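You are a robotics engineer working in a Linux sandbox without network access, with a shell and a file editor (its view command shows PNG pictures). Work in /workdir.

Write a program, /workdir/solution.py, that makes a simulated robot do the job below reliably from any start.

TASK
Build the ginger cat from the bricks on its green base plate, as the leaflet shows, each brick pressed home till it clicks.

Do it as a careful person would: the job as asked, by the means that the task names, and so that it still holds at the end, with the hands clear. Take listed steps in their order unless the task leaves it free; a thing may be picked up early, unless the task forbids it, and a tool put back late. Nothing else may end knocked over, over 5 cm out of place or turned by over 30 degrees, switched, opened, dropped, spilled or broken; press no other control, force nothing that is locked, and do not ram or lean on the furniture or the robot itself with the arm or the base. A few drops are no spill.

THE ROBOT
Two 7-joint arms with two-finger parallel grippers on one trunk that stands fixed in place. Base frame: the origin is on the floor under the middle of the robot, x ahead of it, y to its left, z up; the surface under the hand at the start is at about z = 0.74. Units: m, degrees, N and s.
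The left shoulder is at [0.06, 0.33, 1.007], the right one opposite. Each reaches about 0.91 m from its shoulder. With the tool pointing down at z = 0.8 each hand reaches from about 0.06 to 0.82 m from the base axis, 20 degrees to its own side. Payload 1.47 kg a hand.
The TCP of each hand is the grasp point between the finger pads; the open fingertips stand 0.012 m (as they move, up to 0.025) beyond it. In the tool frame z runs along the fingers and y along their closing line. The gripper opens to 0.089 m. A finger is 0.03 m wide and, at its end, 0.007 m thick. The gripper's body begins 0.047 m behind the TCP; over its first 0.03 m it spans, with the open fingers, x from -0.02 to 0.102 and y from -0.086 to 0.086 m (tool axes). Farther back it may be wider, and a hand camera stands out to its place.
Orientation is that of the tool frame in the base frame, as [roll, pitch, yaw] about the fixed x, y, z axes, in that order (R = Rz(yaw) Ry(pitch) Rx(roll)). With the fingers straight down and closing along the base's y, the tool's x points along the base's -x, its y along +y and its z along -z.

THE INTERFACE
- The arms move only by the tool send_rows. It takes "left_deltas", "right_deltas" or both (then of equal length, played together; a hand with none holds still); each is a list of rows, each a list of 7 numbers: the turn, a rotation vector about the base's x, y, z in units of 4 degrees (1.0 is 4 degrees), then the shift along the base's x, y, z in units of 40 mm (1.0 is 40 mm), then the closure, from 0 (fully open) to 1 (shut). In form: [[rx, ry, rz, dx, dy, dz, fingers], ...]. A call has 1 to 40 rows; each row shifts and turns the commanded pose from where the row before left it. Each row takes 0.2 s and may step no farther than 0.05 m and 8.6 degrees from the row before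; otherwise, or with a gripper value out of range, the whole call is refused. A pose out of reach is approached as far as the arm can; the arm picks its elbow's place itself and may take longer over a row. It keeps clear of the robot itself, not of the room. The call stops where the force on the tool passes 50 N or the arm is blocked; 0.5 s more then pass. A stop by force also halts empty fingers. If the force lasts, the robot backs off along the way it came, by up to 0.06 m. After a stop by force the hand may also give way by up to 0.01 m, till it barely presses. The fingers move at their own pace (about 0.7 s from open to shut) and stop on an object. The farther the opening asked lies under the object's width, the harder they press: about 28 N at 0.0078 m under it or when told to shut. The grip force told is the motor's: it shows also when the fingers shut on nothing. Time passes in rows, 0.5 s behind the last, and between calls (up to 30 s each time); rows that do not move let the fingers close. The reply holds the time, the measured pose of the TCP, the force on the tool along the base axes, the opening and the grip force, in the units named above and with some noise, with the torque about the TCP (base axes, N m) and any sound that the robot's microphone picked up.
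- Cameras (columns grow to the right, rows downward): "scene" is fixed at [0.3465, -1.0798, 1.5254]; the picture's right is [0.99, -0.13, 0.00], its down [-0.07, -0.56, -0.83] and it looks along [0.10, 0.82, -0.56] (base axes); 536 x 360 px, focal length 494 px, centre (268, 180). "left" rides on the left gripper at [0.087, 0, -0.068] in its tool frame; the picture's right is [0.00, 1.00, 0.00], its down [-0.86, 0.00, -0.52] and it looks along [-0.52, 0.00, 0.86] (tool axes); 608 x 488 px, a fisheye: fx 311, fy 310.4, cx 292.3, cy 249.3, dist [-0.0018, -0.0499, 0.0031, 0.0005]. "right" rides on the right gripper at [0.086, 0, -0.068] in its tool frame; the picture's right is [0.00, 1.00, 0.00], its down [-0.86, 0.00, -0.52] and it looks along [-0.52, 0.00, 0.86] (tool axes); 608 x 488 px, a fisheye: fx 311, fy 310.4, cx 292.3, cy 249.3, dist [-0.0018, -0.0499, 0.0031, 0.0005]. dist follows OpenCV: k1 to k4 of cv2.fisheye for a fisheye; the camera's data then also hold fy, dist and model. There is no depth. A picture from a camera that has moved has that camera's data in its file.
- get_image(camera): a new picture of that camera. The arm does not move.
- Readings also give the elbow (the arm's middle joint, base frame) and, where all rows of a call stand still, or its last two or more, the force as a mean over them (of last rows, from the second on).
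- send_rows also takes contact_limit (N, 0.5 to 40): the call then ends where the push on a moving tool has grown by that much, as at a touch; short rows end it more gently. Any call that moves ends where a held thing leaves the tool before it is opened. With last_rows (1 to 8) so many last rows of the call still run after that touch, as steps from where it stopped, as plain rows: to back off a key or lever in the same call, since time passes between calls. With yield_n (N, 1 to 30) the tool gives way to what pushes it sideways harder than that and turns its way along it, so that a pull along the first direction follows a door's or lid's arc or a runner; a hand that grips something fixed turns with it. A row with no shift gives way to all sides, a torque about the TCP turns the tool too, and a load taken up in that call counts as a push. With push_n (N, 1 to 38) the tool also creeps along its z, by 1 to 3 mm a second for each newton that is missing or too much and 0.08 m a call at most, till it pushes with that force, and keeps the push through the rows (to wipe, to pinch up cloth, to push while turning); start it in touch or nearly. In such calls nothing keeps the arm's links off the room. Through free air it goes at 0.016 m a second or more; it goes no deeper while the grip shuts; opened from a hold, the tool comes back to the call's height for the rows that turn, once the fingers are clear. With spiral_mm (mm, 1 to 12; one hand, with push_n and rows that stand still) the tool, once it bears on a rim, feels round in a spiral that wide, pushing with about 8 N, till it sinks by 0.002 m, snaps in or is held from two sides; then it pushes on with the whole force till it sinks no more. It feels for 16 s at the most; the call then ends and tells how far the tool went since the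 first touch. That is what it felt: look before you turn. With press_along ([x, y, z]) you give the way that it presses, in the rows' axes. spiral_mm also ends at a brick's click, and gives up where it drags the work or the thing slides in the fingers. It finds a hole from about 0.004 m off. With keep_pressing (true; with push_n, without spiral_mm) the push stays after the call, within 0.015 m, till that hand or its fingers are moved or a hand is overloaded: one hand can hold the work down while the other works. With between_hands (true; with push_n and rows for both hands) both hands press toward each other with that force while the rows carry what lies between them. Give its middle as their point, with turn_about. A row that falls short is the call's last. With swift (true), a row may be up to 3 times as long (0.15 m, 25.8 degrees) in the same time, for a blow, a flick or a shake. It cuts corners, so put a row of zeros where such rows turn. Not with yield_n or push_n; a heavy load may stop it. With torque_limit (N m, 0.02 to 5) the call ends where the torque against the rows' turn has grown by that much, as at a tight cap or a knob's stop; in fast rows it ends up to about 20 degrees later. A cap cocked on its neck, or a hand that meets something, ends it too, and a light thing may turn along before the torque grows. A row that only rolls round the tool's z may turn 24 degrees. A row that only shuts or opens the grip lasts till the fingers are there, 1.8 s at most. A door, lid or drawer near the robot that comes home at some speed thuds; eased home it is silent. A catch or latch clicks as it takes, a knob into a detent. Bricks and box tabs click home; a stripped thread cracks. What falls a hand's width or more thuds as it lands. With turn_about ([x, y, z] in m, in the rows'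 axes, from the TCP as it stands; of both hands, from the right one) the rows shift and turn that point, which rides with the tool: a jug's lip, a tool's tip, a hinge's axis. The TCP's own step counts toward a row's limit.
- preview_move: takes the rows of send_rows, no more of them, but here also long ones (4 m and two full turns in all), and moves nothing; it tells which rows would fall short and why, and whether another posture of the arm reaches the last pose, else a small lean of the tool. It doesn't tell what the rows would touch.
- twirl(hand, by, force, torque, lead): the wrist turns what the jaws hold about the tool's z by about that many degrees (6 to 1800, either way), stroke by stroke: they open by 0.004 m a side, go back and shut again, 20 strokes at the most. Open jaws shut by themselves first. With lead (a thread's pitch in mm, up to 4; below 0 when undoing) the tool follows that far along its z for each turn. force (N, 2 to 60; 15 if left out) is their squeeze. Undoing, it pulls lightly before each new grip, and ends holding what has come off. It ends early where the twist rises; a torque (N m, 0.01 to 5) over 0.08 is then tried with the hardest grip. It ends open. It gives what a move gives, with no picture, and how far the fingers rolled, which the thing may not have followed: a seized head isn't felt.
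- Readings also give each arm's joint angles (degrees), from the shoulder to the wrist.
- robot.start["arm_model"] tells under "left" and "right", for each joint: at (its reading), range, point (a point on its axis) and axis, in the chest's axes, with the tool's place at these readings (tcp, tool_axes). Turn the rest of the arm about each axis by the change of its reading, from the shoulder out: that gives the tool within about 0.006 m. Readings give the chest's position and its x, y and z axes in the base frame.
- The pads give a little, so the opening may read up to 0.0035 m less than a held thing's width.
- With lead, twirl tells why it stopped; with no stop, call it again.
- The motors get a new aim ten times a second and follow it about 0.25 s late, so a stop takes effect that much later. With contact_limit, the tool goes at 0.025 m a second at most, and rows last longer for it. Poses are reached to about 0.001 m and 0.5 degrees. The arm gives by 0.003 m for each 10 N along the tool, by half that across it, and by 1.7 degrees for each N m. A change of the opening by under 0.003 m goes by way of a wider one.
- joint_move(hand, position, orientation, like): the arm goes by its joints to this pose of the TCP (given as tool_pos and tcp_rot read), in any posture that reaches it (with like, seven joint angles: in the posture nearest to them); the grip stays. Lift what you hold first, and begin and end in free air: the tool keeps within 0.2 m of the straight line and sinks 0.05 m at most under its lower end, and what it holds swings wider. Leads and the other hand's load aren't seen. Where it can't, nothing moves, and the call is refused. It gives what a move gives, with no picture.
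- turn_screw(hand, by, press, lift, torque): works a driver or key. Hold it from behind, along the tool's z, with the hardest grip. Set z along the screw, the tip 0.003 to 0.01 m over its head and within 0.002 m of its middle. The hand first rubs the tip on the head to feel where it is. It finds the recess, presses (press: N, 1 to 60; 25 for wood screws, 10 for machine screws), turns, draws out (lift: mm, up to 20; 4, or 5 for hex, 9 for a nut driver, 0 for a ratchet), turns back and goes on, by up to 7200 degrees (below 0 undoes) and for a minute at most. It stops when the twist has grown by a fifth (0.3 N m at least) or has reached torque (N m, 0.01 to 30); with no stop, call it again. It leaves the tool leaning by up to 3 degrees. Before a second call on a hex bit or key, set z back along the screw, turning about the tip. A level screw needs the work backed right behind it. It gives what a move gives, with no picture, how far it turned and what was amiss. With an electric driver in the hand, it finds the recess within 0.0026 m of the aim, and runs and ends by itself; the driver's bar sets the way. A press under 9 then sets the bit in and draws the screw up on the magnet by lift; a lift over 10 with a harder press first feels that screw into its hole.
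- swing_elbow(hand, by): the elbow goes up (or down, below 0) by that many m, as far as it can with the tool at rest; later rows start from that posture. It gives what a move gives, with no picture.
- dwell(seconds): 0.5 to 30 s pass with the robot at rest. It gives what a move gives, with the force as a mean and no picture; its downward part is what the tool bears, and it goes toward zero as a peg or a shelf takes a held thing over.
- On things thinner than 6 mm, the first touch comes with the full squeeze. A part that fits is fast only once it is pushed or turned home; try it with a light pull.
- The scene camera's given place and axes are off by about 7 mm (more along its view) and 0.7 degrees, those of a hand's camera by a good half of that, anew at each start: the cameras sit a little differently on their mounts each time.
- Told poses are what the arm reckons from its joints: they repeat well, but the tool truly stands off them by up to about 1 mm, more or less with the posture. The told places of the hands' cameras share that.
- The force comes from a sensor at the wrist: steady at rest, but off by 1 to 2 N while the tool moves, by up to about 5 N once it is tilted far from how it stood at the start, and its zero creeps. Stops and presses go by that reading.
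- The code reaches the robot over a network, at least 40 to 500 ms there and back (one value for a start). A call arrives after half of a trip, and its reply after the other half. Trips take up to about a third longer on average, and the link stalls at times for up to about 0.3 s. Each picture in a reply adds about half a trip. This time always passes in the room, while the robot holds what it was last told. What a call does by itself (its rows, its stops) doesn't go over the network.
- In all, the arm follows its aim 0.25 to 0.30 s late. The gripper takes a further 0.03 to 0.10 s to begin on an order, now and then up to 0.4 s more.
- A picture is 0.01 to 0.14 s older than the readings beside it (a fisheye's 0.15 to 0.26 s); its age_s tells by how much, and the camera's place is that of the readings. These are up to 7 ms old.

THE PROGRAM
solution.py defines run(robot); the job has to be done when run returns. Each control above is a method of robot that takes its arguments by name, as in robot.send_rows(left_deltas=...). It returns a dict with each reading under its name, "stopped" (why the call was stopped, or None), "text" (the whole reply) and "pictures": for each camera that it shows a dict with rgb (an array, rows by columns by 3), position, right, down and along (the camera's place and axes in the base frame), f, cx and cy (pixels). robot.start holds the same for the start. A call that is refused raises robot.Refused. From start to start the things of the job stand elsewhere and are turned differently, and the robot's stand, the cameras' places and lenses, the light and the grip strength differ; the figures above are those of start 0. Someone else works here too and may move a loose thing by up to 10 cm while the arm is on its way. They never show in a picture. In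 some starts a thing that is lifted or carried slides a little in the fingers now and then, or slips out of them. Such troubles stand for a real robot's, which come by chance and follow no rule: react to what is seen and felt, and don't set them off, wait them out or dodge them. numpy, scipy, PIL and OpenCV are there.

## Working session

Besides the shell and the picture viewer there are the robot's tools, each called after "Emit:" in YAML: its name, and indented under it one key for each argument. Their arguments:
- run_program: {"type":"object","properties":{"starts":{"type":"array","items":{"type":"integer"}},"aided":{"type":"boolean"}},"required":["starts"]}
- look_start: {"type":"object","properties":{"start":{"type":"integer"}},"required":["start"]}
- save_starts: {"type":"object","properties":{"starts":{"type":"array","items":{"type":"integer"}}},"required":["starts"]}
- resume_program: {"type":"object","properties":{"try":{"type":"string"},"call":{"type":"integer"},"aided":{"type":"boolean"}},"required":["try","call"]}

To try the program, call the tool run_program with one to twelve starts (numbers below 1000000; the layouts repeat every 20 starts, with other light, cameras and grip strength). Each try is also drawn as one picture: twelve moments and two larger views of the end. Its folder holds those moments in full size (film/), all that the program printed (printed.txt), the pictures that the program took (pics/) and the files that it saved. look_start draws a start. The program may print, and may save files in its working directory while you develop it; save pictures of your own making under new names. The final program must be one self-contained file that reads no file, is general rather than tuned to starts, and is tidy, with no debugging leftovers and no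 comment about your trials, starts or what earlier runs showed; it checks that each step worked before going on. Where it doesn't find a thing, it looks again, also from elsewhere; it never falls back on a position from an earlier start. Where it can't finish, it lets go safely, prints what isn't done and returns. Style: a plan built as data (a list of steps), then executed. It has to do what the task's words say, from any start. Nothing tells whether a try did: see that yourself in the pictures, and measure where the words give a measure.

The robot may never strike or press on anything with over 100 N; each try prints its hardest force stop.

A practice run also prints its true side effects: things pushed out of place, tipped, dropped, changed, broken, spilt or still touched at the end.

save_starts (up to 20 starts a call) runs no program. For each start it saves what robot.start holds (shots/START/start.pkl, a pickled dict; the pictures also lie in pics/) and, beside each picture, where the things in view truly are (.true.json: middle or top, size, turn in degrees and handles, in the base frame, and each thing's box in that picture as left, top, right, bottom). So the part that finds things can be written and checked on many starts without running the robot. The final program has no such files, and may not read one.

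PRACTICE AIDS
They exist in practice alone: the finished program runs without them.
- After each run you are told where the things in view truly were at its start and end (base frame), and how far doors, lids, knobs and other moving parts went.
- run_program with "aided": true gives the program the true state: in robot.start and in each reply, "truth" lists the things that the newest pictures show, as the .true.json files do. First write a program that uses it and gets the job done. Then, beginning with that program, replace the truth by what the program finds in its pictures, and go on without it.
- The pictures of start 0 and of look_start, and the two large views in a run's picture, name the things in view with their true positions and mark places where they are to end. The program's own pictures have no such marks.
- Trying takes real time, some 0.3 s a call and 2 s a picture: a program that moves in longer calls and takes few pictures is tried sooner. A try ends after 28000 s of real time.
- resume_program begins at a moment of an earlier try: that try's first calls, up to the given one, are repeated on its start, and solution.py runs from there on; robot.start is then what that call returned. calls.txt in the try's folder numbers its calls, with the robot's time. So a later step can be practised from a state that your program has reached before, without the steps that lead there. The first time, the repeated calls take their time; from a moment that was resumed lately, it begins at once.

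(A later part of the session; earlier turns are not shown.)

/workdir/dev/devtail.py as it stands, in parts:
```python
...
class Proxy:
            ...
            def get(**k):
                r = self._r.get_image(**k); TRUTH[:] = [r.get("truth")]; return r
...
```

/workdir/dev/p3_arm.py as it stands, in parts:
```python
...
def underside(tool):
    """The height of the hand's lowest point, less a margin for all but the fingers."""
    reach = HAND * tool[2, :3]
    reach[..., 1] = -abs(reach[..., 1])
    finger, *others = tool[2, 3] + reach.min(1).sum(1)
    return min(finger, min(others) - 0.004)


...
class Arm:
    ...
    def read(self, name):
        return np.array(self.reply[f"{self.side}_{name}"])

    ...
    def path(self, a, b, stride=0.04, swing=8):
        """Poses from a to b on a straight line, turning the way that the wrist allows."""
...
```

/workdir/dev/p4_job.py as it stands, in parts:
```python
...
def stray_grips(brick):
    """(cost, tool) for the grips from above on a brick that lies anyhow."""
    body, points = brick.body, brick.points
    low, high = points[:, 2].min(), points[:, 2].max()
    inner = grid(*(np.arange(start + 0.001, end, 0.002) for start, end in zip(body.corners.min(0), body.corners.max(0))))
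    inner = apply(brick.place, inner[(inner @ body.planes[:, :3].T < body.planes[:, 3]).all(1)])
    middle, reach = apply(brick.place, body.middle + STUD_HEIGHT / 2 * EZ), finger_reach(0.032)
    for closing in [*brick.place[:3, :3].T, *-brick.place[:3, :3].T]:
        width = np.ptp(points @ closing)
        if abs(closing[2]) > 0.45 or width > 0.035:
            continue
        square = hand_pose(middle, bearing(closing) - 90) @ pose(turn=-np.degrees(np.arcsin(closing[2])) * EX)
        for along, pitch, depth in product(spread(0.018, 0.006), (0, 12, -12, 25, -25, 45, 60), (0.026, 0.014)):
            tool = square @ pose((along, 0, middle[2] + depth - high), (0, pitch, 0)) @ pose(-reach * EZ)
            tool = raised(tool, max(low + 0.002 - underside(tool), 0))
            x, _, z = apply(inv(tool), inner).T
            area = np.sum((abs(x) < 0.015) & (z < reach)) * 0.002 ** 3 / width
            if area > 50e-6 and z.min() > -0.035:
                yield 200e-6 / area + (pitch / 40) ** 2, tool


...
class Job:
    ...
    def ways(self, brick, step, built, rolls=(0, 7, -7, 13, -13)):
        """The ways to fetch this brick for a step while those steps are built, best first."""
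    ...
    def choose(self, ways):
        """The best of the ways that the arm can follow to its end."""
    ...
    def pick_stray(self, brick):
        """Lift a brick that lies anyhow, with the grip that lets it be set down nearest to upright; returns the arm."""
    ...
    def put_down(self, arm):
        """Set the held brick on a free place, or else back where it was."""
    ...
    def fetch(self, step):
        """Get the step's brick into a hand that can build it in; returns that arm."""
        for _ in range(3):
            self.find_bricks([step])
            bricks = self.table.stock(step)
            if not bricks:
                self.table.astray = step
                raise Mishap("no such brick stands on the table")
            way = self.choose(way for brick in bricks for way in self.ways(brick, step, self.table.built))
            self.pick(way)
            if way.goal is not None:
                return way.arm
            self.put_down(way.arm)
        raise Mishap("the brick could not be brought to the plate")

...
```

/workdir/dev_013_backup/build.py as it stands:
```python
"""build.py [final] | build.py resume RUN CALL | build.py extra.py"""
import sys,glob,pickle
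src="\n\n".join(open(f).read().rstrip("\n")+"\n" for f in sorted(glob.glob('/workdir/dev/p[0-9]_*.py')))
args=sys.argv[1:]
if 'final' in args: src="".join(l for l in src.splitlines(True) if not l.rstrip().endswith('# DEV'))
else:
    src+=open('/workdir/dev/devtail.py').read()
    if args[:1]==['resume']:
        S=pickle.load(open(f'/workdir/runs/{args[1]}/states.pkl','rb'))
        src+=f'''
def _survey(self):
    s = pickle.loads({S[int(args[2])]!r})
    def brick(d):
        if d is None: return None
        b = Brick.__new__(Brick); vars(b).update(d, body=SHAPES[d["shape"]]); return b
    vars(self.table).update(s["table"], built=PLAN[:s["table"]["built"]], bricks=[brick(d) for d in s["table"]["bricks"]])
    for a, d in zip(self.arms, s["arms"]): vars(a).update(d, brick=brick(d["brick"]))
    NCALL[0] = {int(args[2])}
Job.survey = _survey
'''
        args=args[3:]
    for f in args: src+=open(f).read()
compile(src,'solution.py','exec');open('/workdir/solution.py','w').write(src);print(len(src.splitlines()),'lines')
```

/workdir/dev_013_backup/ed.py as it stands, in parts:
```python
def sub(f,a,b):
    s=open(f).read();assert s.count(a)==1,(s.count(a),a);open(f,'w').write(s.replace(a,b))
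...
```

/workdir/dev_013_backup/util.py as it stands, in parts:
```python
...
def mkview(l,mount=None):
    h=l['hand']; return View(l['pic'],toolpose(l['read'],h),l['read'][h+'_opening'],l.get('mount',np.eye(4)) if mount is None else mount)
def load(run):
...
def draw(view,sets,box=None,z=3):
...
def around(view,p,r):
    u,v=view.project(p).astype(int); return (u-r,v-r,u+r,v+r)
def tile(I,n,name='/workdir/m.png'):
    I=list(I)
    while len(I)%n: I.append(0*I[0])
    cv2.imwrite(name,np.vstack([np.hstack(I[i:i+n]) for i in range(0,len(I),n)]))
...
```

```bash
cd /workdir; python - <<'E'
import sys; sys.path.insert(0,'dev')
from ed import *
f='dev/p4_job.py'
sub(f,"max(low + 0.002 - underside(tool), 0)","max(low + 0.001 - underside(tool), 0)")
sub(f,"if area > 50e-6 and","if area > 30e-6 and")
sub(f,"""            way = self.choose(way for brick in bricks for way in self.ways(brick, step, self.table.built))
""","""            ways = [way for brick in bricks for way in self.ways(brick, step, self.table.built)]
            if not ways:
                self.table.bricks.remove(bricks[0])
                self.put_down(self.pick_stray(bricks[0]))
                continue
            way = self.choose(ways)
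""")
E
sed -n 60,130p dev/p2_find.py; python dev/build.py dev/drop.py
```

```text
    points, pixels, shown = level_map(view, TABLE + FLAT, 66)
    green = shown & plate_green(sample(view.rgb, pixels))
    votes = np.where(green, 1, -0.3 * shown).astype(np.float32)
    row, column = np.unravel_index(cv2.blur(green.astype(np.float32), (55, 55)).argmax(), green.shape)
    best = 400, None
    for yaw in range(0, 180, 2):
        c, s, _ = direction(yaw)
        to_map = np.array([[c, s, column - 80 * (c + s)], [-s, c, row - 80 * (c - s)]])
        patch = cv2.warpAffine(votes, to_map, (161, 161), flags=cv2.WARP_INVERSE_MAP | cv2.INTER_LINEAR)
        _, score, _, at = cv2.minMaxLoc(cv2.boxFilter(patch, -1, (49, 65), normalize=False))
        if score > best[0]:
            y, x = to_map @ (*at, 1) * 0.002
            best = score, upright(points[0, 0, 0] + x, points[0, 0, 1] + y, TABLE, yaw)
    return best[1]


def fit_model(view, parts, guess, others=(), rough=False):
    """Pose and agreement of the plate with the bricks on it, near a guess. rough: the camera is not calibrated."""
    edges = visible_edges(view, parts, guess, others)
    if len(edges) < 150:
        return guess, 0.0
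    few = edges[::1 + len(edges) // 500 * 2]
    places = [raised(p, lift) for p in turned(guess, spread(5.6, 1.4)) for lift in spread(0.012 * rough, 0.003)]
    leeway = (0.003, 0.003, 0.005, 0.5, 0.5, 2) if rough else (0.003, 0.003, 0.001, 0.1, 0.1, 2)
    place = refine(view, edges, search(view, few, places, (0.008, 0.008), 0.0014), leeway, (4, 3, 2))
    place = search(view, edges, [place], (3 * PITCH, 3 * PITCH), 1.01 * PITCH)
    edges = visible_edges(view, parts, place, others)
    place = refine(view, edges, place, leeway, (2, 1.5, 1.5))
    return place, agreement(view, edges, place)


def fit_mount(mount, body, views, places):
    """How a camera sits on its mount, given where a body on the table seems to be in its views.

    Returns the camera's pose in the tool's frame, the body's pose and each view's misfit in pixels.
    """
    marks = grid(spread(body.half[0], 0.04), spread(body.half[1], 0.05), [body.height])
    shown = [marks[view.shows(apply(place, marks))] for view, place in zip(views, places)]
    seen = [view.project(apply(place, points)) for view, place, points in zip(views, places, shown)]
    leeway = np.array([0.004, 0.004, 0.007, 0.5, 0.5, 0.5, 0.05, 0.05, 10])

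    def model(x):
        x = x * leeway
        return nudge(mount, x), upright(*(places[-1][:2, 3] + x[6:8]), TABLE, yaw_of(places[-1]) + x[8])

    def misfits(x):
        camera, place = model(x)
        return [(view.project(apply(place, points), view.tool @ camera) - pixels).ravel()
                for view, points, pixels in zip(views, shown, seen)]

    best = least_squares(lambda x: np.concatenate(misfits(x) + [x]), np.zeros(9)).x
    return (*model(best), [np.sqrt(np.mean(misfit ** 2)) for misfit in misfits(best)])


def fit_held(view, shape, held, lifted):
    """Pose of a held brick in the tool's frame, near the last known one, and whether it sits square in the fingers.

    One picture tells distance poorly. So a brick that still stands on something is sought sideways, and a lifted one
    up and down, the way that it slides. If a tilted pose explains the picture better, it sits askew.
    """
    body, guess = SHAPES[shape], view.tool @ held
    spin = 8 if shape == "round" else 0

    def fit(sideways, drops, pitches, leeway):
        places = [raised(guess, -drop) @ pose(turn=(0, *turn)) for drop, *turn in grid(drops, pitches, spread(spin, 4))]
        place = search(view, visible_edges(view, [(body, ALONE)], guess), places, (sideways, 0.0008), 0.0008)
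        edges = visible_edges(view, [(body, ALONE)], place)
        place = refine(view, edges, place, (*leeway, 1 + spin / 4), (3, 2, 1.5, 1.5))
        trace("held", (inv(guess) @ place)[:3, 3] * 1000, turn_of(inv(guess) @ place), agreement(view, edges, place))  # DEV
        return inv(view.tool) @ place, agreement(view, edges, place)

1920 lines
```

Emit:
run_program:
  starts: [1,4,13,16]
  aided: true

```text
start 1: the program ran to its end; ended at 2235 s after 642 calls; force stops 0; side effects: none; picture: runs/020_start1/film.png
truly, at the start (base frame, m): green base plate middle [0.573, -0.074, 0.745], turned -90.0 degrees; white two-by-two brick middle [0.669, -0.151, 0.752], turned 50.0 degrees; white two-by-two brick middle [0.526, -0.427, 0.752], turned 157.0 degrees; orange two-by-two brick middle [0.435, 0.15, 0.752], turned 72.0 degrees; orange two-by-two brick middle [0.559, -0.305, 0.752], turned -117.0 degrees; orange two-by-six brick middle [0.618, 0.213, 0.752], turned 134.0 degrees; orange two-by-two brick middle [0.434, 0.047, 0.752], turned 153.0 degrees; brown two-by-two brick middle [0.678, -0.062, 0.752], turned 14.0 degrees; white two-by-two brick middle [0.38, 0.151, 0.752], turned -171.0 degrees; orange two-by-two brick middle [0.576, 0.027, 0.752], turned 74.0 degrees; red two-by-two building plate middle [0.674, 0.115, 0.745], turned 159.0 degrees; brown two-by-two brick middle [0.521, 0.218, 0.752], turned -76.0 degrees; white two-by-four brick middle [0.477, -0.085, 0.752], turned 100.0 degrees; light green one-by-two brick middle [0.711, 0.017, 0.752], turned 68.0 degrees; orange two-by-two brick middle [0.419, -0.119, 0.752], turned -149.0 degrees; light green one-by-two brick middle [0.507, 0.085, 0.752], turned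 -133.0 degrees
truly, at the end (base frame, m): green base plate middle [0.569, -0.074, 0.745], turned -90.0 degrees; white two-by-two brick middle [0.669, -0.151, 0.752], turned 50.0 degrees; white two-by-two brick middle [0.569, -0.106, 0.758], turned 0.0 degrees; orange two-by-two brick middle [0.435, 0.15, 0.752], turned 72.0 degrees; orange two-by-two brick middle [0.559, -0.305, 0.752], turned -117.0 degrees; orange two-by-six brick middle [0.618, 0.213, 0.752], turned 134.0 degrees; orange two-by-two brick middle [0.433, 0.047, 0.752], turned 155.0 degrees; brown two-by-two brick middle [0.678, -0.062, 0.752], turned 14.0 degrees; white two-by-two brick middle [0.569, -0.042, 0.758], turned 90.0 degrees; orange two-by-two brick middle [0.575, 0.024, 0.752], turned 70.0 degrees; red two-by-two building plate middle [0.674, 0.115, 0.745], turned 159.0 degrees; brown two-by-two brick middle [0.521, 0.218, 0.752], turned -76.0 degrees; white two-by-four brick middle [0.477, -0.085, 0.752], turned 100.0 degrees; light green one-by-two brick middle [0.487, -0.238, 0.752], turned 90.0 degrees; orange two-by-two brick middle [0.569, -0.106, 0.777], turned -90.0 degrees; light green one-by-two brick middle [0.429, -0.04, 0.752], turned 88.0 degrees
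   the right arm fell short
148 ('lime', '1x2') table ok 46
210 ('lime', '1x2') plate ok 34
263 ('orange', 'slope') table ok 8
292 ('white', 'round') table ok 348
built 3 calls 642 pics 190 real 2195 cpu 932

start 4: the program ran to its end; ended at 2278 s after 762 calls; force stops 0; side effects: none; picture: runs/020_start4/film.png
truly, at the start (base frame, m): green base plate middle [0.488, -0.043, 0.745], turned -70.0 degrees; white two-by-two brick middle [0.448, 0.078, 0.752], turned 49.0 degrees; white two-by-two brick middle [0.288, -0.186, 0.752], turned -83.0 degrees; orange two-by-two brick middle [0.372, -0.114, 0.752], turned -66.0 degrees; orange two-by-two brick middle [0.378, 0.056, 0.752], turned 52.0 degrees; orange two-by-six brick middle [0.356, 0.276, 0.752], turned 174.0 degrees; orange two-by-two brick middle [0.37, -0.271, 0.752], turned -168.0 degrees; brown two-by-two brick middle [0.493, -0.167, 0.752], turned -73.0 degrees; white two-by-two brick middle [0.245, 0.153, 0.752], turned 73.0 degrees; orange two-by-two brick middle [0.394, -0.395, 0.752], turned 70.0 degrees; red two-by-two building plate middle [0.457, 0.242, 0.745], turned -8.0 degrees; brown two-by-two brick middle [0.498, 0.152, 0.752], turned 112.0 degrees; white two-by-four brick middle [0.478, -0.321, 0.752], turned -143.0 degrees; light green one-by-two brick middle [0.388, -0.005, 0.752], turned -44.0 degrees; orange two-by-two brick middle [0.227, -0.066, 0.752], turned 114.0 degrees; light green one-by-two brick middle [0.27, 0.057, 0.752], turned -98.0 degrees
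truly, at the end (base frame, m): green base plate middle [0.345, -0.183, 0.762], turned -138.0 degrees; white two-by-two brick middle [0.448, 0.078, 0.752], turned 49.0 degrees; white two-by-two brick middle [0.319, -0.205, 0.769], turned 131.0 degrees; orange two-by-two brick middle [0.379, -0.113, 0.752], turned -66.0 degrees; orange two-by-two brick middle [0.36, 0.115, 0.752], turned 42.0 degrees; orange two-by-six brick middle [0.334, -0.185, 0.812], turned 42.0 degrees; brown two-by-two brick middle [0.493, -0.167, 0.752], turned -73.0 degrees; white two-by-two brick middle [0.365, -0.162, 0.781], turned -138.0 degrees; orange two-by-two brick middle [0.394, -0.395, 0.752], turned 70.0 degrees; red two-by-two building plate middle [0.331, 0.183, 0.745], turned 1.0 degrees; white two-by-four brick middle [0.478, -0.321, 0.752], turned -143.0 degrees; light green one-by-two brick middle [0.388, -0.005, 0.752], turned -44.0 degrees; orange two-by-two brick middle [0.315, -0.205, 0.788], turned -138.0 degrees; light green one-by-two brick middle [0.27, 0.057, 0.752], turned -98.0 degrees; orange two-by-two sloped brick middle [0.252, 0.209, 0.752], turned -59.0 degrees; orange two-by-two sloped brick middle [0.295, -0.079, 0.752], turned 61.0 degrees
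the brick slipped out of the fingers
the brick slipped out of the fingers
   a fallen brick could not be set upright
292 ('red', 'flat') table ok 147
   the left arm fell short
   the fingers met something beside the fallen brick
   the fingers met something beside the fallen brick
452 ('brown', '2x2') plate LOST 308
built 5 calls 762 pics 175 real 2068 cpu 718

start 13: the program ran to its end; ended at 782 s after 300 calls; force stops 0; side effects: brick cat is still touched; picture: runs/020_start13/film.png
truly, at the start (base frame, m): green base plate middle [0.61, -0.324, 0.745], turned -159.0 degrees; white two-by-two brick middle [0.639, -0.155, 0.752], turned 3.0 degrees; white two-by-two brick middle [0.464, -0.352, 0.752], turned 90.0 degrees; orange two-by-two brick middle [0.443, 0.077, 0.752], turned 153.0 degrees; orange two-by-two brick middle [0.422, -0.452, 0.752], turned 44.0 degrees; orange two-by-six brick middle [0.566, -0.023, 0.752], turned -165.0 degrees; orange two-by-two brick middle [0.488, -0.494, 0.752], turned -166.0 degrees; brown two-by-two brick middle [0.602, -0.478, 0.752], turned -32.0 degrees; white two-by-two brick middle [0.398, 0.002, 0.752], turned -152.0 degrees; orange two-by-two brick middle [0.496, -0.087, 0.752], turned 29.0 degrees; red two-by-two building plate middle [0.626, 0.085, 0.745], turned -155.0 degrees; brown two-by-two brick middle [0.613, 0.178, 0.752], turned -109.0 degrees; white two-by-four brick middle [0.565, -0.135, 0.752], turned -78.0 degrees; light green one-by-two brick middle [0.358, 0.087, 0.752], turned -122.0 degrees; orange two-by-two brick middle [0.52, 0.131, 0.752], turned -14.0 degrees; light green one-by-two brick middle [0.563, 0.258, 0.752], turned -28.0 degrees
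truly, at the end (base frame, m): green base plate middle [0.608, -0.326, 0.745], turned -158.0 degrees; white two-by-two brick middle [0.639, -0.155, 0.752], turned 3.0 degrees; white two-by-two brick middle [0.578, -0.338, 0.758], turned -158.0 degrees; orange two-by-two brick middle [0.443, 0.077, 0.752], turned 153.0 degrees; orange two-by-two brick middle [0.578, -0.338, 0.777], turned -158.0 degrees; orange two-by-six brick middle [0.608, -0.326, 0.797], turned -158.0 degrees; orange two-by-two brick middle [0.638, -0.314, 0.777], turned -68.0 degrees; brown two-by-two brick middle [0.602, -0.478, 0.752], turned -32.0 degrees; white two-by-two brick middle [0.638, -0.314, 0.758], turned -68.0 degrees; orange two-by-two brick middle [0.496, -0.087, 0.752], turned 30.0 degrees; red two-by-two building plate middle [0.462, -0.058, 0.745], turned 149.0 degrees; brown two-by-two brick middle [0.613, 0.178, 0.752], turned -109.0 degrees; white two-by-four brick middle [0.484, -0.132, 0.752], turned -174.0 degrees; orange two-by-two brick middle [0.52, 0.131, 0.752], turned -14.0 degrees; light green one-by-two brick middle [0.35, -0.471, 0.979], turned 0.0 degrees; orange two-by-two sloped brick middle [0.453, -0.208, 0.752], turned 41.0 degrees
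200 ('white', '2x4') table ok 8
223 ('white', 'round') plate ok 14
254 ('red', 'flat') table ok 9
   the right arm was stopped: stopped in row 18 (right hand): the arm was blocked (arm near the robot's body); the commanded pose is now the measured one
   the right arm was stopped: stopped in row 3 (right hand): the arm was blocked (arm near the robot's body); the commanded pose is now the measured one
   the right arm was stopped: stopped in row 4 (right hand): the arm was blocked (arm near the robot's body); the commanded pose is now the measured one
278 ('lime', '1x2') table LOST 20
built 5 calls 300 pics 68 real 706 cpu 195

start 16: the program ran to its end; ended at 727 s after 259 calls; force stops 0; side effects: none; picture: runs/020_start16/film.png
truly, at the start (base frame, m): green base plate middle [0.402, -0.105, 0.745], turned 44.0 degrees; white two-by-two brick middle [0.6, -0.226, 0.752], turned -28.0 degrees; white two-by-two brick middle [0.56, -0.376, 0.752], turned -84.0 degrees; orange two-by-two brick middle [0.549, 0.038, 0.752], turned 135.0 degrees; orange two-by-two brick middle [0.541, -0.243, 0.752], turned -115.0 degrees; orange two-by-six brick middle [0.578, -0.071, 0.752], turned 172.0 degrees; orange two-by-two brick middle [0.372, -0.228, 0.752], turned 125.0 degrees; brown two-by-two brick middle [0.348, -0.375, 0.752], turned -151.0 degrees; white two-by-two brick middle [0.631, 0.218, 0.752], turned -42.0 degrees; orange two-by-two brick middle [0.524, -0.434, 0.752], turned -167.0 degrees; red two-by-two building plate middle [0.418, 0.015, 0.745], turned 11.0 degrees; brown two-by-two brick middle [0.458, 0.135, 0.752], turned 129.0 degrees; white two-by-four brick middle [0.429, -0.443, 0.752], turned 55.0 degrees;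 light green one-by-two brick middle [0.432, 0.189, 0.752], turned 129.0 degrees; orange two-by-two brick middle [0.638, -0.285, 0.752], turned -101.0 degrees; light green one-by-two brick middle [0.429, 0.247, 0.752], turned -119.0 degrees
truly, at the end (base frame, m): green base plate middle [0.398, -0.106, 0.745], turned 45.0 degrees; white two-by-two brick middle [0.421, -0.084, 0.758], turned 45.0 degrees; white two-by-two brick middle [0.376, -0.129, 0.758], turned 45.0 degrees; orange two-by-two brick middle [0.549, 0.038, 0.752], turned 135.0 degrees; orange two-by-two brick middle [0.541, -0.243, 0.752], turned -115.0 degrees; orange two-by-six brick middle [0.398, -0.106, 0.797], turned -135.0 degrees; orange two-by-two brick middle [0.376, -0.129, 0.777], turned -135.0 degrees; brown two-by-two brick middle [0.348, -0.375, 0.752], turned -151.0 degrees; white two-by-two brick middle [0.631, 0.218, 0.752], turned -42.0 degrees; orange two-by-two brick middle [0.421, -0.084, 0.777], turned -45.0 degrees; red two-by-two building plate middle [0.418, 0.015, 0.745], turned 11.0 degrees; brown two-by-two brick middle [0.458, 0.135, 0.752], turned 129.0 degrees; white two-by-four brick middle [0.412, -0.261, 0.752], turned 0.0 degrees; light green one-by-two brick middle [0.432, 0.189, 0.752], turned 129.0 degrees; orange two-by-two brick middle [0.638, -0.285, 0.752], turned -101.0 degrees; light green one-by-two brick middle [0.429, 0.247, 0.752], turned -119.0 degrees
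the brick slipped out of the fingers
   the right arm fell short
   the right arm fell short
   the right arm fell short
204 ('white', '2x4') table LOST 53
Stopped: the right arm fell short
built 5 calls 259 pics 55 real 701 cpu 239
```

```bash
cd /workdir; F=' gap \| plate \| held \|   \. \|-> \[\|dropped from\|elbow\|unwind'; grep -v "$F" runs/020_start16/trace.txt | tail -32 | cut -c1-260; echo; grep -v "$F" runs/020_start13/trace.txt | tail -18 | cut -c1-260
```

```text
134/34 way 1.77 right (orange 2x2) [0.504 -0.363 0.750] twist 228 169 lean [0.00 0.00]
136/35 close-up [0.18 0.06 -0.17] -0.481 0.673 room 0.0237 [-23.52 -1.27 31.97 8.91 -16.07]
139/35 gripped 0.0317 27.7 [-0.50 0.10 1.00] [0.56 -0.53 -0.25] [-0.00 0.10 0.03]
156/38    ! right (heard: click) [0.421 -0.083 0.794] [-2.60 -1.10 19.70] 0.0317
160/39 == orange 2x6 of panel 4
161/39 way 1.97 right (orange 2x6) [0.577 -0.071 0.750] twist 215 168 lean [0.00 0.00]
163/40 close-up [0.14 0.15 -0.44] -0.132 0.625 room 0.02 [-22.23 -2.53 28.85 9.80 -13.88]
166/40 gripped 0.0317 27.4 [-0.60 0.00 0.70] [0.93 0.46 -0.94] [0.10 -0.10 -0.08]
183/43    ! right (heard: click) [0.399 -0.106 0.814] [0.00 0.90 22.80] 0.0317
187/44 == drop 2x4 x
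188/44 way 5.54 right (white 2x4) [0.429 -0.443 0.750] twist 288 None lean [0.00 0.00]
191/45 close-up [0.16 -0.10 -0.04] -0.0462 0.656 room 0.0309 [26.92 -2.47 -7.00 -12.04 -5.36]
194/45 gripped 0.0317 27.8 [-0.60 0.10 0.80] [-0.60 0.12 -0.36] [0.00 -0.20 0.19]
204/46 == recover 2x4 table
206/47 strays 1 (([0.611 -0.110 0.754] 179 0.821 136)) of 13
212/50 strays 3 (([0.610 -0.110 0.754] 180 0.79 446)) of 2
213/50 way 18.2 right (white 2x4) [0.610 -0.110 0.754] twist 149 None lean [-44.94 -0.00]
216/50 gripped stray 0.0317 0.0316 tool z [0.52 0.48 -0.71] landing 15.6
219/50 put down right (white 2x4) [0.38 -0.27]  tilt 90 tool z [0.50 -0.50 -0.71] [-96.00 26.00 131.00 162.00 -79.00 66.00 -42.00]
221/50    ! right (stopped in row 12 (right hand): the force on the tool changed by as much as was asked; the commanded pose now lies on the row's line, as far along as ) [0.381 -0.269 0.795] [-0.60 -0.70 1.60] 0.0317
227/51 strays 1 (([0.391 -0.279 0.771] 90 0.448 55)) of 13
235/54 strays 3 (([0.391 -0.279 0.772] 90 0.483 156)) of 2
236/54 way 3.23 right (white 2x4) [0.391 -0.279 0.772] twist 221 None lean [65.02 -0.00]
239/54 gripped stray 0.0317 0.0316 tool z [-0.30 0.30 -0.91] landing 1.5
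241/54 preview (right hand would fall short: row 4, 5 (row 4: the arm would meet the robot's body; short by 0.001 m and 3.0 degrees; no clear posture reaches the last pose from here; it does with the tool turned by [-7.0, 0.0, -13.0] degrees about the base axe
246/54 put down right (white 2x4) [0.41 -0.26]  tilt 5 tool z [0.87 -0.00 -0.50] [46.00 -20.00 -31.00 177.00 -152.00 45.00 159.00]
248/54    ! right (stopped in row 12 (right hand): the force on the tool changed by as much as was asked; the commanded pose now lies on the row's line, as far along as ) [0.385 -0.261 0.768] [-0.40 -0.50 2.20] 0.0317
253/54 MISHAP the right arm fell short
253/54 == recover 2x4 table
255/54 MISHAP the right arm fell short
255/54 == recover 2x4 table
257/54 MISHAP the right arm fell short

268/62 close-up [-0.00 0.39 -0.00] -0.42 0.678 room 0.0265 [-4.75 28.57 11.78 -38.58 2.95]
271/62 gripped 0.0316 26.6 [-0.10 0.40 -0.10] [0.51 -0.67 -0.77] [-0.10 0.00 -0.33]
276/63    ! left (heard: thud) [0.390 -0.080 0.858] [-0.20 -0.40 -0.50] 0.0624
278/63 == recover 1x2 table
281/64 strays 1 (([0.447 -0.201 0.750] 3 0.398 15) ([0.247 -0.105 0.748] 84 0.424 21) ([0.432 -0.112 0.748] 90 0.6 37)) of 6
287/67 strays 3 (([0.432 -0.112 0.747] 91 0.531 80)) of 2
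288/67 way 6.09 right (lime 1x2) [0.432 -0.112 0.747] twist 239 None lean [79.18 0.00]
291/67 gripped stray 0.0316 0.0316 tool z [-0.18 0.11 -0.98] landing 3.18
294/67    ! right (stops so far: 1 stopped in row 18 (right hand): the arm was blocked (arm near the robot's body); the commanded pose is now the measured one) [0.398 -0.154 0.853] [-0.40 0.50 0.20] 0.0316
294/67 MISHAP the right arm was stopped: stopped in row 18 (right hand): the arm was blocked (arm near the robot's body); the commanded pose is now the measured one
294/67 == recover 1x2 table
296/67    ! right (stops so far: 2 stopped in row 3 (right hand): the arm was blocked (arm near the robot's body); the commanded pose is now the measured one) [0.398 -0.154 0.854] [-0.40 0.10 0.60] 0.0316
296/67 MISHAP the right arm was stopped: stopped in row 3 (right hand): the arm was blocked (arm near the robot's body); the commanded pose is now the measured one
296/67 == recover 1x2 table
298/67    ! right (stops so far: 3 stopped in row 4 (right hand): the arm was blocked (arm near the robot's body); the commanded pose is now the measured one) [0.396 -0.156 0.853] [-0.90 0.50 0.60] 0.0316
298/67 MISHAP the right arm was stopped: stopped in row 4 (right hand): the arm was blocked (arm near the robot's body); the commanded pose is now the measured one
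299/67    ! right (stops so far: 3) [0.35 -0.47 1.00] [-0.20 -0.10 0.20] 0.0316
300/67    ! right (stops so far: 3) [0.350 -0.470 1.000] [-0.10 -0.10 0.10] 0.0316
```

```bash
cd /workdir; F=' gap \| plate \| held \|   \. \|-> \[\|dropped from\|elbow\|unwind\|strays 1 \|preview'; grep -v "$F" runs/020_start4/trace.txt | awk -F/ '$1>255' | cut -c1-220 | head -120
```

```text
256/57 gripped 0.0316 20.4 [-0.30 -0.20 -0.10] [-0.17 -0.03 -0.87] [-0.00 0.10 0.20]
275/60    ! left (heard: click) [0.487 -0.044 0.813] [-0.80 1.80 26.60] 0.0316
279/61 == drop flat x
280/61 way 5.84 left (red flat) [0.457 0.242 0.743] twist 94.7 None lean [0.00 0.00]
282/62 close-up [0.06 0.17 0.08] -0.0643 0.735 room 0.0479 [-40.67 -18.86 17.78 37.12 4.21]
285/62 gripped 0.0316 19.9 [-0.50 0.20 -0.30] [0.49 0.45 -0.51] [-0.10 -0.00 0.06]
290/63    ! left (heard: thud) [0.410 0.160 0.875] [-1.20 0.10 -0.20] 0.0626
292/63 == recover flat table
300/67 strays 3 (([0.429 0.314 0.747] 178 0.753 213)) of 2
301/67 way 20.1 left (red flat) [0.429 0.314 0.747] twist 242 None lean [26.15 0.00]
306/67 gripped stray 0.0316 0.0316 tool z [-0.13 -0.40 -0.91] landing 16.8
309/67 put down left (red flat) [0.39 0.24]  tilt 85 tool z [0.66 -0.66 -0.36] [64.00 -78.00 -121.00 154.00 -176.00 -6.00 61.00]
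325/71 strays 3 (([0.405 0.224 0.748] 178 0.757 215)) of 2
326/71 way 20.2 left (red flat) [0.405 0.224 0.748] twist 320 None lean [-26.66 -0.00]
331/71 gripped stray 0.0316 0.0316 tool z [0.30 -0.30 -0.91] landing 16.8
335/71 put down left (red flat) [0.39 0.24]  tilt 85 tool z [0.66 -0.66 -0.37] [64.00 -78.00 -121.00 154.00 -176.00 -5.00 62.00]
351/75 strays 3 (([0.403 0.226 0.748] 179 0.765 218)) of 2
352/75 way 20.3 left (red flat) [0.403 0.226 0.748] twist 320 None lean [-26.38 0.00]
357/75 gripped stray 0.0316 0.0316 tool z [0.31 -0.29 -0.91] landing 16.8
363/75 put down left (red flat) [0.39 0.24]  tilt 85 tool z [0.66 -0.66 -0.36] [64.00 -78.00 -121.00 154.00 -176.00 -6.00 61.00]
379/79 strays 3 (([0.405 0.225 0.748] 178 0.763 217)) of 2
380/79 way 20.2 left (red flat) [0.405 0.225 0.748] twist 229 None lean [0.00 25.96]
383/79 gripped stray 0.0316 0.0316 tool z [-0.32 -0.28 -0.91] landing 16.8
386/79 put down left (red flat) [0.37 0.26]  tilt 85 tool z [0.66 -0.66 -0.36] [59.00 -74.00 -129.00 155.00 -160.00 -12.00 36.00]
388/79    ! left (stopped in row 13 (left hand): the force on the tool changed by as much as was asked; the commanded pose now lies on the row's line, as far along as t) [0.353 0.279 0.766] [-0.60 0.00 0.20] 0.0316
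404/83 strays 3 (([0.383 0.248 0.747] 179 0.764 217)) of 2
405/83 way 19.7 left (red flat) [0.383 0.248 0.747] twist 313 None lean [-26.42 0.00]
410/83 gripped stray 0.0316 0.0316 tool z [0.29 -0.31 -0.91] landing 16.8
416/83 put down left (red flat) [0.39 0.24]  tilt 85 tool z [0.66 -0.66 -0.37] [64.00 -78.00 -121.00 154.00 -176.00 -6.00 61.00]
418/83    ! left (stopped in row 13 (left hand): the force on the tool changed by as much as was asked; the commanded pose now lies on the row's line, as far along as t) [0.373 0.256 0.766] [-0.50 0.30 0.80] 0.0316
422/83 MISHAP a fallen brick could not be set upright
422/83 == recover flat table
439/89 strays 3 () of 2
439/89 == drop 2x2 x
440/89 way 5.99 left (brown 2x2) [0.499 0.152 0.750] twist 43.5 None lean [0.00 0.00]
442/90 close-up [-0.33 0.27 0.11] -0.0159 0.684 room 0.0408 [-29.36 -0.92 -6.72 6.00 30.47]
445/90 gripped 0.0316 19.4 [-0.60 -0.40 0.00] [-0.25 1.17 -0.69] [0.00 0.20 -0.39]
452/91 == recover 2x2 plate
464/96 strays 3 (([0.455 -0.051 0.766] 90 0.392 50)) of 2
465/96 way 25.5 right (brown 2x2) [0.455 -0.051 0.766] twist 124 None lean [45.30 -44.70]
468/96 gripped stray 0.0197 0.0235 tool z [0.23 0.67 -0.71] landing 15.6
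472/96 put down right (brown 2x2) [0.31 -0.17]  tilt 90 tool z [0.70 0.00 -0.71] [163.00 75.00 -109.00 170.00 -103.00 -34.00 168.00]
474/96    ! right (stopped in row 5 (right hand): the force on the tool changed by as much as was asked; the commanded pose now lies on the row's line, as far along as t) [0.275 -0.159 0.795] [-0.50 0.40 1.10] 0.0197
495/101 strays 3 () of 2
503/105 strays 3 () of 2
515/110 strays 3 () of 2
528/114 strays 3 (([0.378 -0.114 0.749] 1 0.411 81)) of 2
542/118 strays 3 (([0.252 0.210 0.749] 2 0.433 89)) of 2
568/127 strays 3 () of 2
582/132 strays 3 (([0.294 -0.080 0.749] 0 0.435 90)) of 2
590/136 strays 3 () of 2
602/139 strays 3 () of 2
616/144 strays 3 (([0.393 -0.395 0.749] 0 0.672 213)) of 2
632/150 strays 3 (([0.360 0.115 0.749] 1 0.65 193)) of 2
644/155 strays 3 (([0.403 0.231 0.752] 170 0.357 46)) of 2
645/155 way 17.6 left (brown 2x2) [0.403 0.231 0.752] twist 228 None lean [33.45 -0.00]
647/155    ! left (stopped in row 15 (left hand): the force on the tool changed by as much as was asked; the commanded pose now lies on the row's line, as far along as t) [0.412 0.237 0.770] [-0.60 -0.10 1.50] 0.0469
648/155 gripped stray 0.032 0.0316 tool z [-0.36 -0.23 -0.90] landing 15.9
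651/155 put down left (brown 2x2) [0.34 0.25]  tilt 90 tool z [0.59 -0.59 -0.55] [58.00 -62.00 -120.00 166.00 -144.00 -1.00 31.00]
653/155    ! left (stopped in row 10 (left hand): the force on the tool changed by as much as was asked; the commanded pose now lies on the row's line, as far along as t) [0.341 0.250 0.774] [-0.30 0.00 0.10] 0.032
670/158 MISHAP the left arm fell short
670/158 == recover 2x2 plate
685/162 strays 3 (([0.365 0.218 0.751] 174 0.37 52)) of 2
686/162 way 17.4 left (brown 2x2) [0.365 0.218 0.751] twist 80.5 None lean [31.29 -0.00]
690/162    ! left (stopped in row 15 (left hand): the force on the tool changed by as much as was asked; the commanded pose now lies on the row's line, as far along as t) [0.356 0.210 0.767] [-1.70 0.50 1.90] 0.0459
691/162 gripped stray 0.0316 0.0316 tool z [0.32 0.28 -0.91] landing 16
698/162 put down left (brown 2x2) [0.42 0.19]  tilt 90 tool z [0.60 -0.60 -0.52] [61.00 -8.00 -53.00 163.00 132.00 38.00 -166.00]
700/162    ! left (stopped in row 11 (left hand): the force on the tool changed by as much as was asked; the commanded pose now lies on the row's line, as far along as t) [0.421 0.191 0.774] [-0.80 0.50 0.80] 0.0316
712/166 strays 3 (([0.446 0.169 0.748] 173 0.425 79)) of 2
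713/166 way 17.9 left (brown 2x2) [0.446 0.169 0.748] twist 236 None lean [29.16 0.00]
715/166    ! left (stopped in row 14 (left hand): the force on the tool changed by as much as was asked; the commanded pose now lies on the row's line, as far along as t) [0.453 0.175 0.770] [-1.10 -0.30 3.10] 0.0459
715/166 MISHAP the fingers met something beside the fallen brick
715/166 == recover 2x2 plate
725/170 strays 3 (([0.442 0.164 0.751] 174 0.36 47)) of 2
727/170 way 17.7 left (brown 2x2) [0.442 0.164 0.751] twist 84.4 None lean [-0.00 31.30]
732/170 gripped stray 0.032 0.0316 tool z [0.29 0.31 -0.91] landing 16
738/170 put down left (brown 2x2) [0.33 0.21]  tilt 90 tool z [-0.00 -0.85 -0.52] [-7.00 -0.00 -8.00 159.00 64.00 66.00 -157.00]
740/170    ! left (stopped in row 10 (left hand): the force on the tool changed by as much as was asked; the commanded pose now lies on the row's line, as far along as t) [0.331 0.219 0.774] [-0.40 0.40 0.00] 0.0316
755/174 strays 3 (([0.333 0.181 0.746] 175 0.442 92)) of 2
756/174 way 17.7 left (brown 2x2) [0.333 0.181 0.746] twist 137 None lean [-0.00 -27.13]
760/174    ! left (stopped in row 14 (left hand): the force on the tool changed by as much as was asked; the commanded pose now lies on the row's line, as far along as t) [0.332 0.170 0.770] [-0.50 0.30 1.20] 0.0462
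760/174 MISHAP the fingers met something beside the fallen brick
```

```bash
cd /workdir; F=' gap \| plate \| held \|   \. \|-> \[\|dropped from\|elbow\|unwind\|strays 1 \|preview\|changed by as'; grep -v "$F" runs/020_start1/trace.txt | awk -F/ '$1>140' | cut -c1-170 | head -90; python - <<'E'
import pickle
s=pickle.load(open('/workdir/shots/200/start.pkl','rb'))
print(s['arm_model']['right']['range'])
E
```

```text
141/33 gripped 0.0323 27.9 [0.10 0.60 0.70] [0.08 0.83 -1.17] [-0.22 0.02 -0.15]
146/34    ! right (heard: thud) [0.510 -0.240 0.860] [0.20 0.40 -0.20] 0.0621
148/34 == recover 1x2 table
156/38 strays 3 (([0.527 -0.243 0.748] 90 0.529 84)) of 2
157/38 way 5.34 right (lime 1x2) [0.527 -0.243 0.748] twist 103 None lean [89.94 -0.00]
160/38 gripped stray 0.0317 0.0316 tool z [-0.01 0.00 -1.00] landing 3.49
165/38 put down right (lime 1x2) [0.49 -0.24]  tilt 20 tool z [0.94 -0.00 -0.34] [19.00 45.00 6.00 158.00 23.00 -92.00 5.00]
183/41 MISHAP the right arm fell short
183/41 == recover 1x2 table
194/45 strays 3 (([0.487 -0.238 0.749] 1 0.603 111)) of 2
194/45 == drop 1x2 x
196/45 way 6.14 left (lime 1x2) [0.507 0.085 0.750] twist 165 None lean [0.00 0.00]
198/46 close-up [-0.09 0.14 -0.05] 0.416 0.703 room 0.0201 [-8.98 42.04 19.96 -55.40 2.46]
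201/46 gripped 0.0317 27.7 [0.40 0.60 0.10] [0.02 -0.47 0.08] [0.10 -0.00 -0.34]
210/47 == recover 1x2 plate
219/51 strays 3 (([0.666 -0.012 0.749] 89 0.543 82)) of 2
222/51 way 5.11 left (lime 1x2) [0.666 -0.012 0.749] twist 286 None lean [64.26 -0.00]
225/51 gripped stray 0.0317 0.0316 tool z [-0.05 -0.42 -0.91] landing 1.83
230/51 put down left (lime 1x2) [0.43 -0.04]  tilt 10 tool z [0.81 -0.00 -0.58] [47.00 17.00 14.00 133.00 -96.00 48.00 141.00]
244/55 strays 3 (([0.429 -0.041 0.749] 1 0.593 119)) of 2
244/55 == drop slope x
247/55 way 6.25 left (orange slope) [0.580 0.135 0.750] twist 197 None lean [-0.00 0.00]
251/56 close-up [-0.37 0.58 -0.05] -0.735 0.625 room 0.0216 [-24.96 3.41 39.71 2.42 -20.42]
254/56 gripped 0.0317 27.6 [0.30 0.60 -0.10] [-0.16 0.31 -0.60] [0.00 0.00 0.12]
263/57 == recover slope table
271/61 strays 3 (([0.631 0.069 0.750] 2 0.658 167)) of 2
271/61 == drop round x
274/61 way 6.18 right (white round) [0.519 -0.175 0.750] twist 303 None lean [0.00 0.00]
278/62 close-up [-0.15 -0.54 -0.04] -0.18 0.615 room 0.0236 [29.15 -3.28 -9.79 -12.61 -3.45]
281/62 gripped 0.0317 27.8 [-0.10 0.90 0.20] [-0.26 0.24 -0.71] [-0.00 0.10 0.16]
290/63    ! right (heard: thud) [0.491 0.080 0.851] [0.30 0.70 -0.10] 0.0624
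292/63 == recover round table
305/68 strays 3 () of 2
316/72 strays 3 () of 2
326/76 strays 3 () of 2
334/79 strays 3 () of 2
346/83 strays 3 () of 2
360/89 strays 3 (([0.458 0.292 0.750] 5 0.4 53)) of 2
374/95 strays 3 (([0.631 0.068 0.751] 0 0.356 37)) of 2
390/100 strays 3 () of 2
398/103 strays 3 () of 2
408/106 strays 3 () of 2
420/110 strays 3 () of 2
430/113 strays 3 () of 2
439/116 strays 3 () of 2
449/120 strays 3 () of 2
455/123 strays 3 () of 2
465/126 strays 3 () of 2
473/129 strays 3 () of 2
481/133 strays 3 () of 2
493/136 strays 3 () of 2
503/139 strays 3 () of 2
513/143 strays 3 () of 2
528/148 strays 3 () of 2
538/151 strays 3 () of 2
550/155 strays 3 () of 2
560/158 strays 3 () of 2
567/161 strays 3 () of 2
577/165 strays 3 () of 2
587/168 strays 3 () of 2
599/172 strays 3 () of 2
609/177 strays 3 () of 2
620/181 strays 3 () of 2
630/185 strays 3 () of 2
640/189 strays 3 () of 2
[[-175.0, 175.0], [-116.0, 118.0], [-175.0, 175.0], [-3.0, 181.0], [-175.0, 175.0], [-95.0, 178.0], [-175.0, 175.0]]
```

```bash
cd /workdir; cat dev/util.py | head -60; OMP_NUM_THREADS=1 python - <<'E'
import pickle
L=pickle.load(open('/workdir/runs/020_start1/log.pkl','rb'))
last=None
for i,l in enumerate(L[60:],60):
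    for t in l['truth'] or []:
        if 'round' in t['name']:
            if t['middle']!=last: print(i,l['call'],t['middle'],t.get('box'))
            last=t['middle']
for i in (64,100,186,189):
    print(i,[(k,p[:2,3].round(3)) for k,p in L[i]['bricks'] if k[0]=='white'])
E
grep "strays 1" runs/020_start1/trace.txt | awk -F/ '$1>290' | cut -c1-200 | head -12
```

```text
import sys,glob,pickle,time
sys.path.insert(0,'/workdir/dev')
for f in sorted(glob.glob('/workdir/dev/p[0-9]_*.py')): exec(compile(open(f).read(),f,'exec'))
def toolpose(read,h):
    return pose(read[h+'_tool_pos'],Rotation.from_euler('xyz',read[h+'_tcp_rot'],degrees=True).as_rotvec(degrees=True))
def mkview(l,mount=None):
    h=l['hand']; return View(l['pic'],toolpose(l['read'],h),l['read'][h+'_opening'],l.get('mount',np.eye(4)) if mount is None else mount)
def load(run):
    L=pickle.load(open(f'/workdir/runs/{run}/log.pkl','rb'))
    for l in L:
        if l['pic']['rgb'].ndim<3: l['pic']['rgb']=cv2.imdecode(l['pic']['rgb'],1)
    if run.startswith('008'):
        Ms=pickle.load(open('/workdir/dev/mounts.pkl','rb'))[int(run[9:])][0]
        for l in L:
            p=l['pic']; l.update(plate=None,built=0,mount=inv(toolpose(l['read'],l['hand']))@pose(p['position'],Rotation.from_matrix(np.array([p[k] for k in ('right','down','along')]).T).as_rotvec(degrees=True))@Ms[l['hand']])
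    if 'mount' in L[0] and norm(L[0]['mount'][:3,3])<.02:
        import os
        f=f'/workdir/runs/{run}/mounts.pkl'
        if not os.path.exists(f):
            out={}
            for h in ('left','right'):
                ls=[l for l in L if l['hand']==h and norm(l['mount'][:3,3])==0][-7:]; p=ls[0]['pic']
                M=inv(toolpose(ls[0]['read'],h))@pose(p['position'],Rotation.from_matrix(np.array([p[k] for k in ('right','down','along')]).T).as_rotvec(degrees=True))
                S=[(v,Table().note_plate(v,rough=True)) for v in (mkview(l,M) for l in ls)]; S=[s for s in S if s[1] is not None]
                S=[(v,p if p[:3,0]@S[0][1][:3,0]>0 else p@upright(0,0,0,180)) for v,p in S]
                out[h]=fit_mount(M,*zip(*S))[0]
            pickle.dump(out,open(f,'wb'))
        out=pickle.load(open(f,'rb'))
        for l in L: l['mount']=out[l['hand']]
    return L
def trace(*a):
    if VERB: print(*a)
VERB=0
def draw(view,sets,box=None,z=3):
    im=cv2.resize(view.rgb[...,::-1],None,fx=z,fy=z,interpolation=cv2.INTER_CUBIC)
    for k,(edges,place) in enumerate(sets):
        for p in view.project(apply(place,edges[:,0])):
            cv2.circle(im,tuple(np.round(((p+.5)*z-.5)*16).astype(int).tolist()),16 if z>1.5 else 8,[(255,0,255),(255,255,0),(255,0,0)][k%3],-1,cv2.LINE_AA,4)
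    if box is not None:
        im=cv2.copyMakeBorder(im,200*z,200*z,200*z,200*z,cv2.BORDER_CONSTANT)
        x0,y0,x1,y1=[(int(b)+200)*z for b in box]; im=im[y0:y1,x0:x1].copy()
    return im
def around(view,p,r):
    u,v=view.project(p).astype(int); return (u-r,v-r,u+r,v+r)
def tile(I,n,name='/workdir/m.png'):
    I=list(I)
    while len(I)%n: I.append(0*I[0])
    cv2.imwrite(name,np.vstack([np.hstack(I[i:i+n]) for i in range(0,len(I),n)]))
NAMES={'two-by-two brick':'2x2','two-by-four':'2x4','two-by-six':'2x6','one-by-two':'1x2','building plate':'flat','sloped':'slope','round':'round'}
def kind(t):
    c=t['name'].split()[0]; c='lime' if c=='light' else c
    return c,([v for k,v in NAMES.items() if k in t['name']] or ['plate'])[-1]
def tpose(t): return upright(*t['centre'][:2],t['foot_top_z'][0],t['yaw']+(90 if 'one-by' in t['name'] else 0))
np.set_printoptions(suppress=True,precision=3,linewidth=170)
64 [(('white', '2x2'), array([ 0.668, -0.15 ])), (('white', '2x4'), array([ 0.477, -0.085]))]
100 [(('white', '2x2'), array([ 0.668, -0.15 ])), (('white', '2x4'), array([ 0.476, -0.085]))]
186 [(('white', '2x2'), array([ 0.668, -0.15 ])), (('white', '2x4'), array([ 0.477, -0.085]))]
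189 [(('white', '2x2'), array([ 0.668, -0.15 ])), (('white', '2x4'), array([ 0.477, -0.085]))]
295/64 strays 1 () of 13
297/65 strays 1 (([0.329 0.102 0.756] 91 0.433 19)) of 13
309/69 strays 1 (([0.442 0.057 0.756] 94 0.351 13)) of 13
320/73 strays 1 (([0.429 -0.041 0.756] 88 0.495 35) ([0.328 -0.132 0.756] 87 0.434 26)) of 13
336/80 strays 1 (([0.281 -0.368 0.756] 81 0.38 16)) of 6
350/84 strays 1 () of 13
352/85 strays 1 (([0.434 0.055 0.750] 1 0.389 15)) of 13
354/86 strays 1 (([0.458 0.291 0.750] 0 0.391 15)) of 6
363/90 strays 1 () of 15
365/91 strays 1 () of 13
367/92 strays 1 (([0.626 0.059 0.756] 84 0.397 21)) of 13
378/96 strays 1 (([0.631 0.067 0.749] 1 0.364 14)) of 13
```

View /workdir/runs/020_start1/film.png

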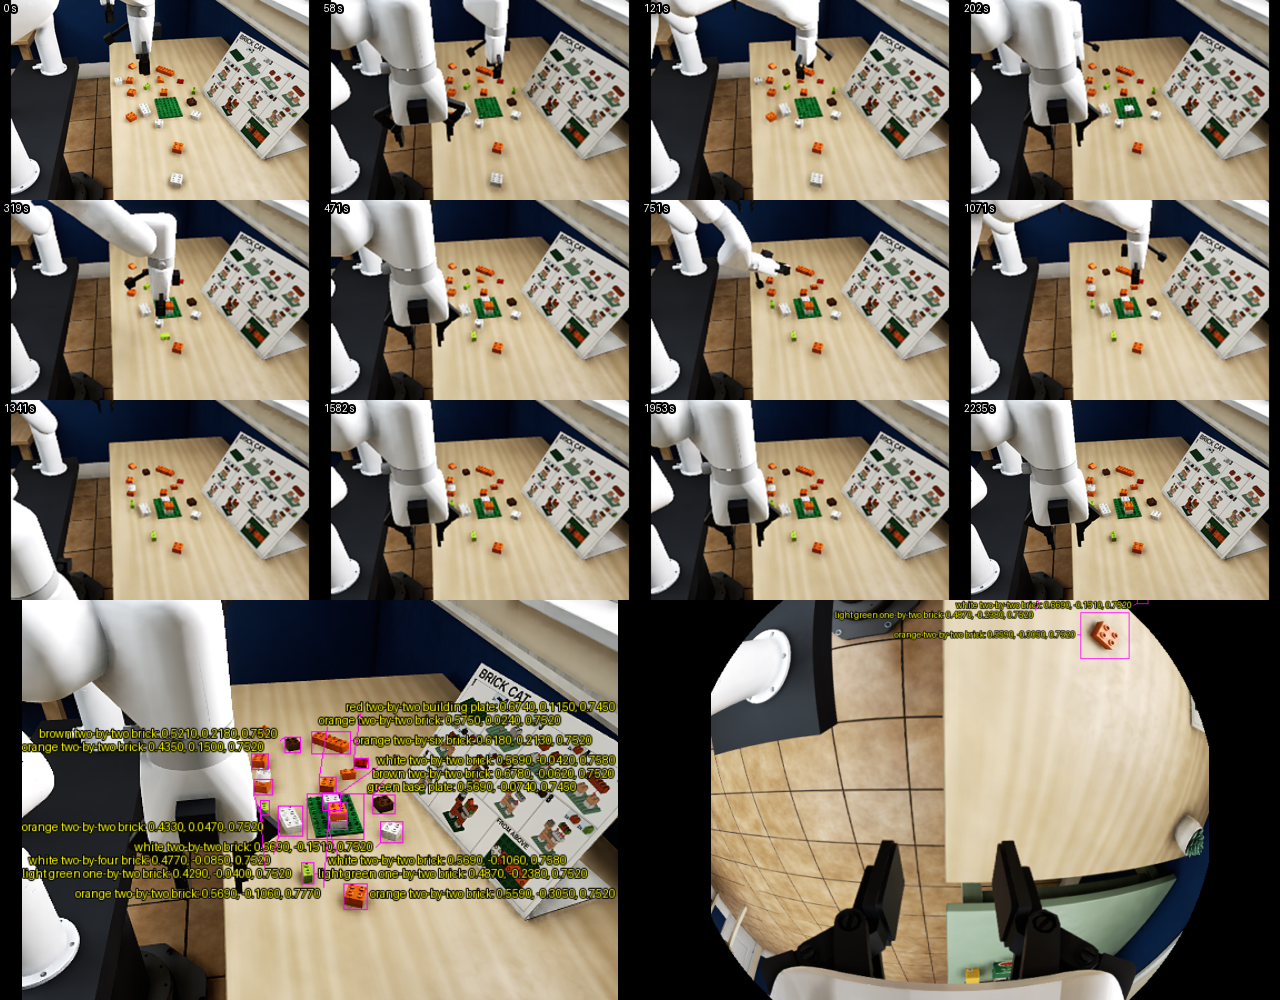

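```bash
cd /workdir; OMP_NUM_THREADS=1 python - <<'E'
exec(open('/workdir/dev/util.py').read())
L=load('020_start1')
I=[]
for i in (64,70,71,72,187,189):
    v=mkview(L[i]); p=np.array([.435,.065,.75])
    I.append(draw(v,[],around(v,p,70),2))
L=load('020_start4')
for i in (92,93,94,95,96,97):
    v=mkview(L[i]); p=np.array([.475,-.05,.78])
    I.append(draw(v,[],around(v,p,140),1))
    for t in L[i]['truth']:
        if 'brown' in t['name']: print(i,t['centre'],t['foot_top_z'])
tile(I,4)
E
tail -5 runs/020_start1/trace.txt | cut -c1-200
```

```text
92 [0.493, -0.167, 0.752] [0.74, 0.763]
92 [0.454, -0.049, 0.766] [0.751, 0.782]
93 [0.493, -0.167, 0.752] [0.74, 0.763]
93 [0.454, -0.049, 0.766] [0.751, 0.782]
94 [0.493, -0.167, 0.752] [0.74, 0.763]
94 [0.454, -0.049, 0.766] [0.751, 0.782]
95 [0.493, -0.167, 0.752] [0.74, 0.763]
95 [0.454, -0.049, 0.766] [0.751, 0.782]
96 [0.493, -0.167, 0.752] [0.74, 0.763]
96 [0.454, -0.049, 0.766] [0.751, 0.782]
97 [0.493, -0.167, 0.752] [0.74, 0.763]
97 [0.313, -0.159, 0.778] [0.758, 0.797]
640/189 plate (0.534) ([569.04 -74.58 739.25] -90.1 [-0.01 0.02])
640/189 strays 3 () of 2
640/189 dropped from the map (orange slope) [0.433 0.046 0.750] ()
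641/189 unwind right [20.00 -39.00 -37.00 138.00 -23.00 76.00 -94.00]
642/189    -> [-26.00 -30.00 0.00 140.00 0.00 71.00 -116.00]
```

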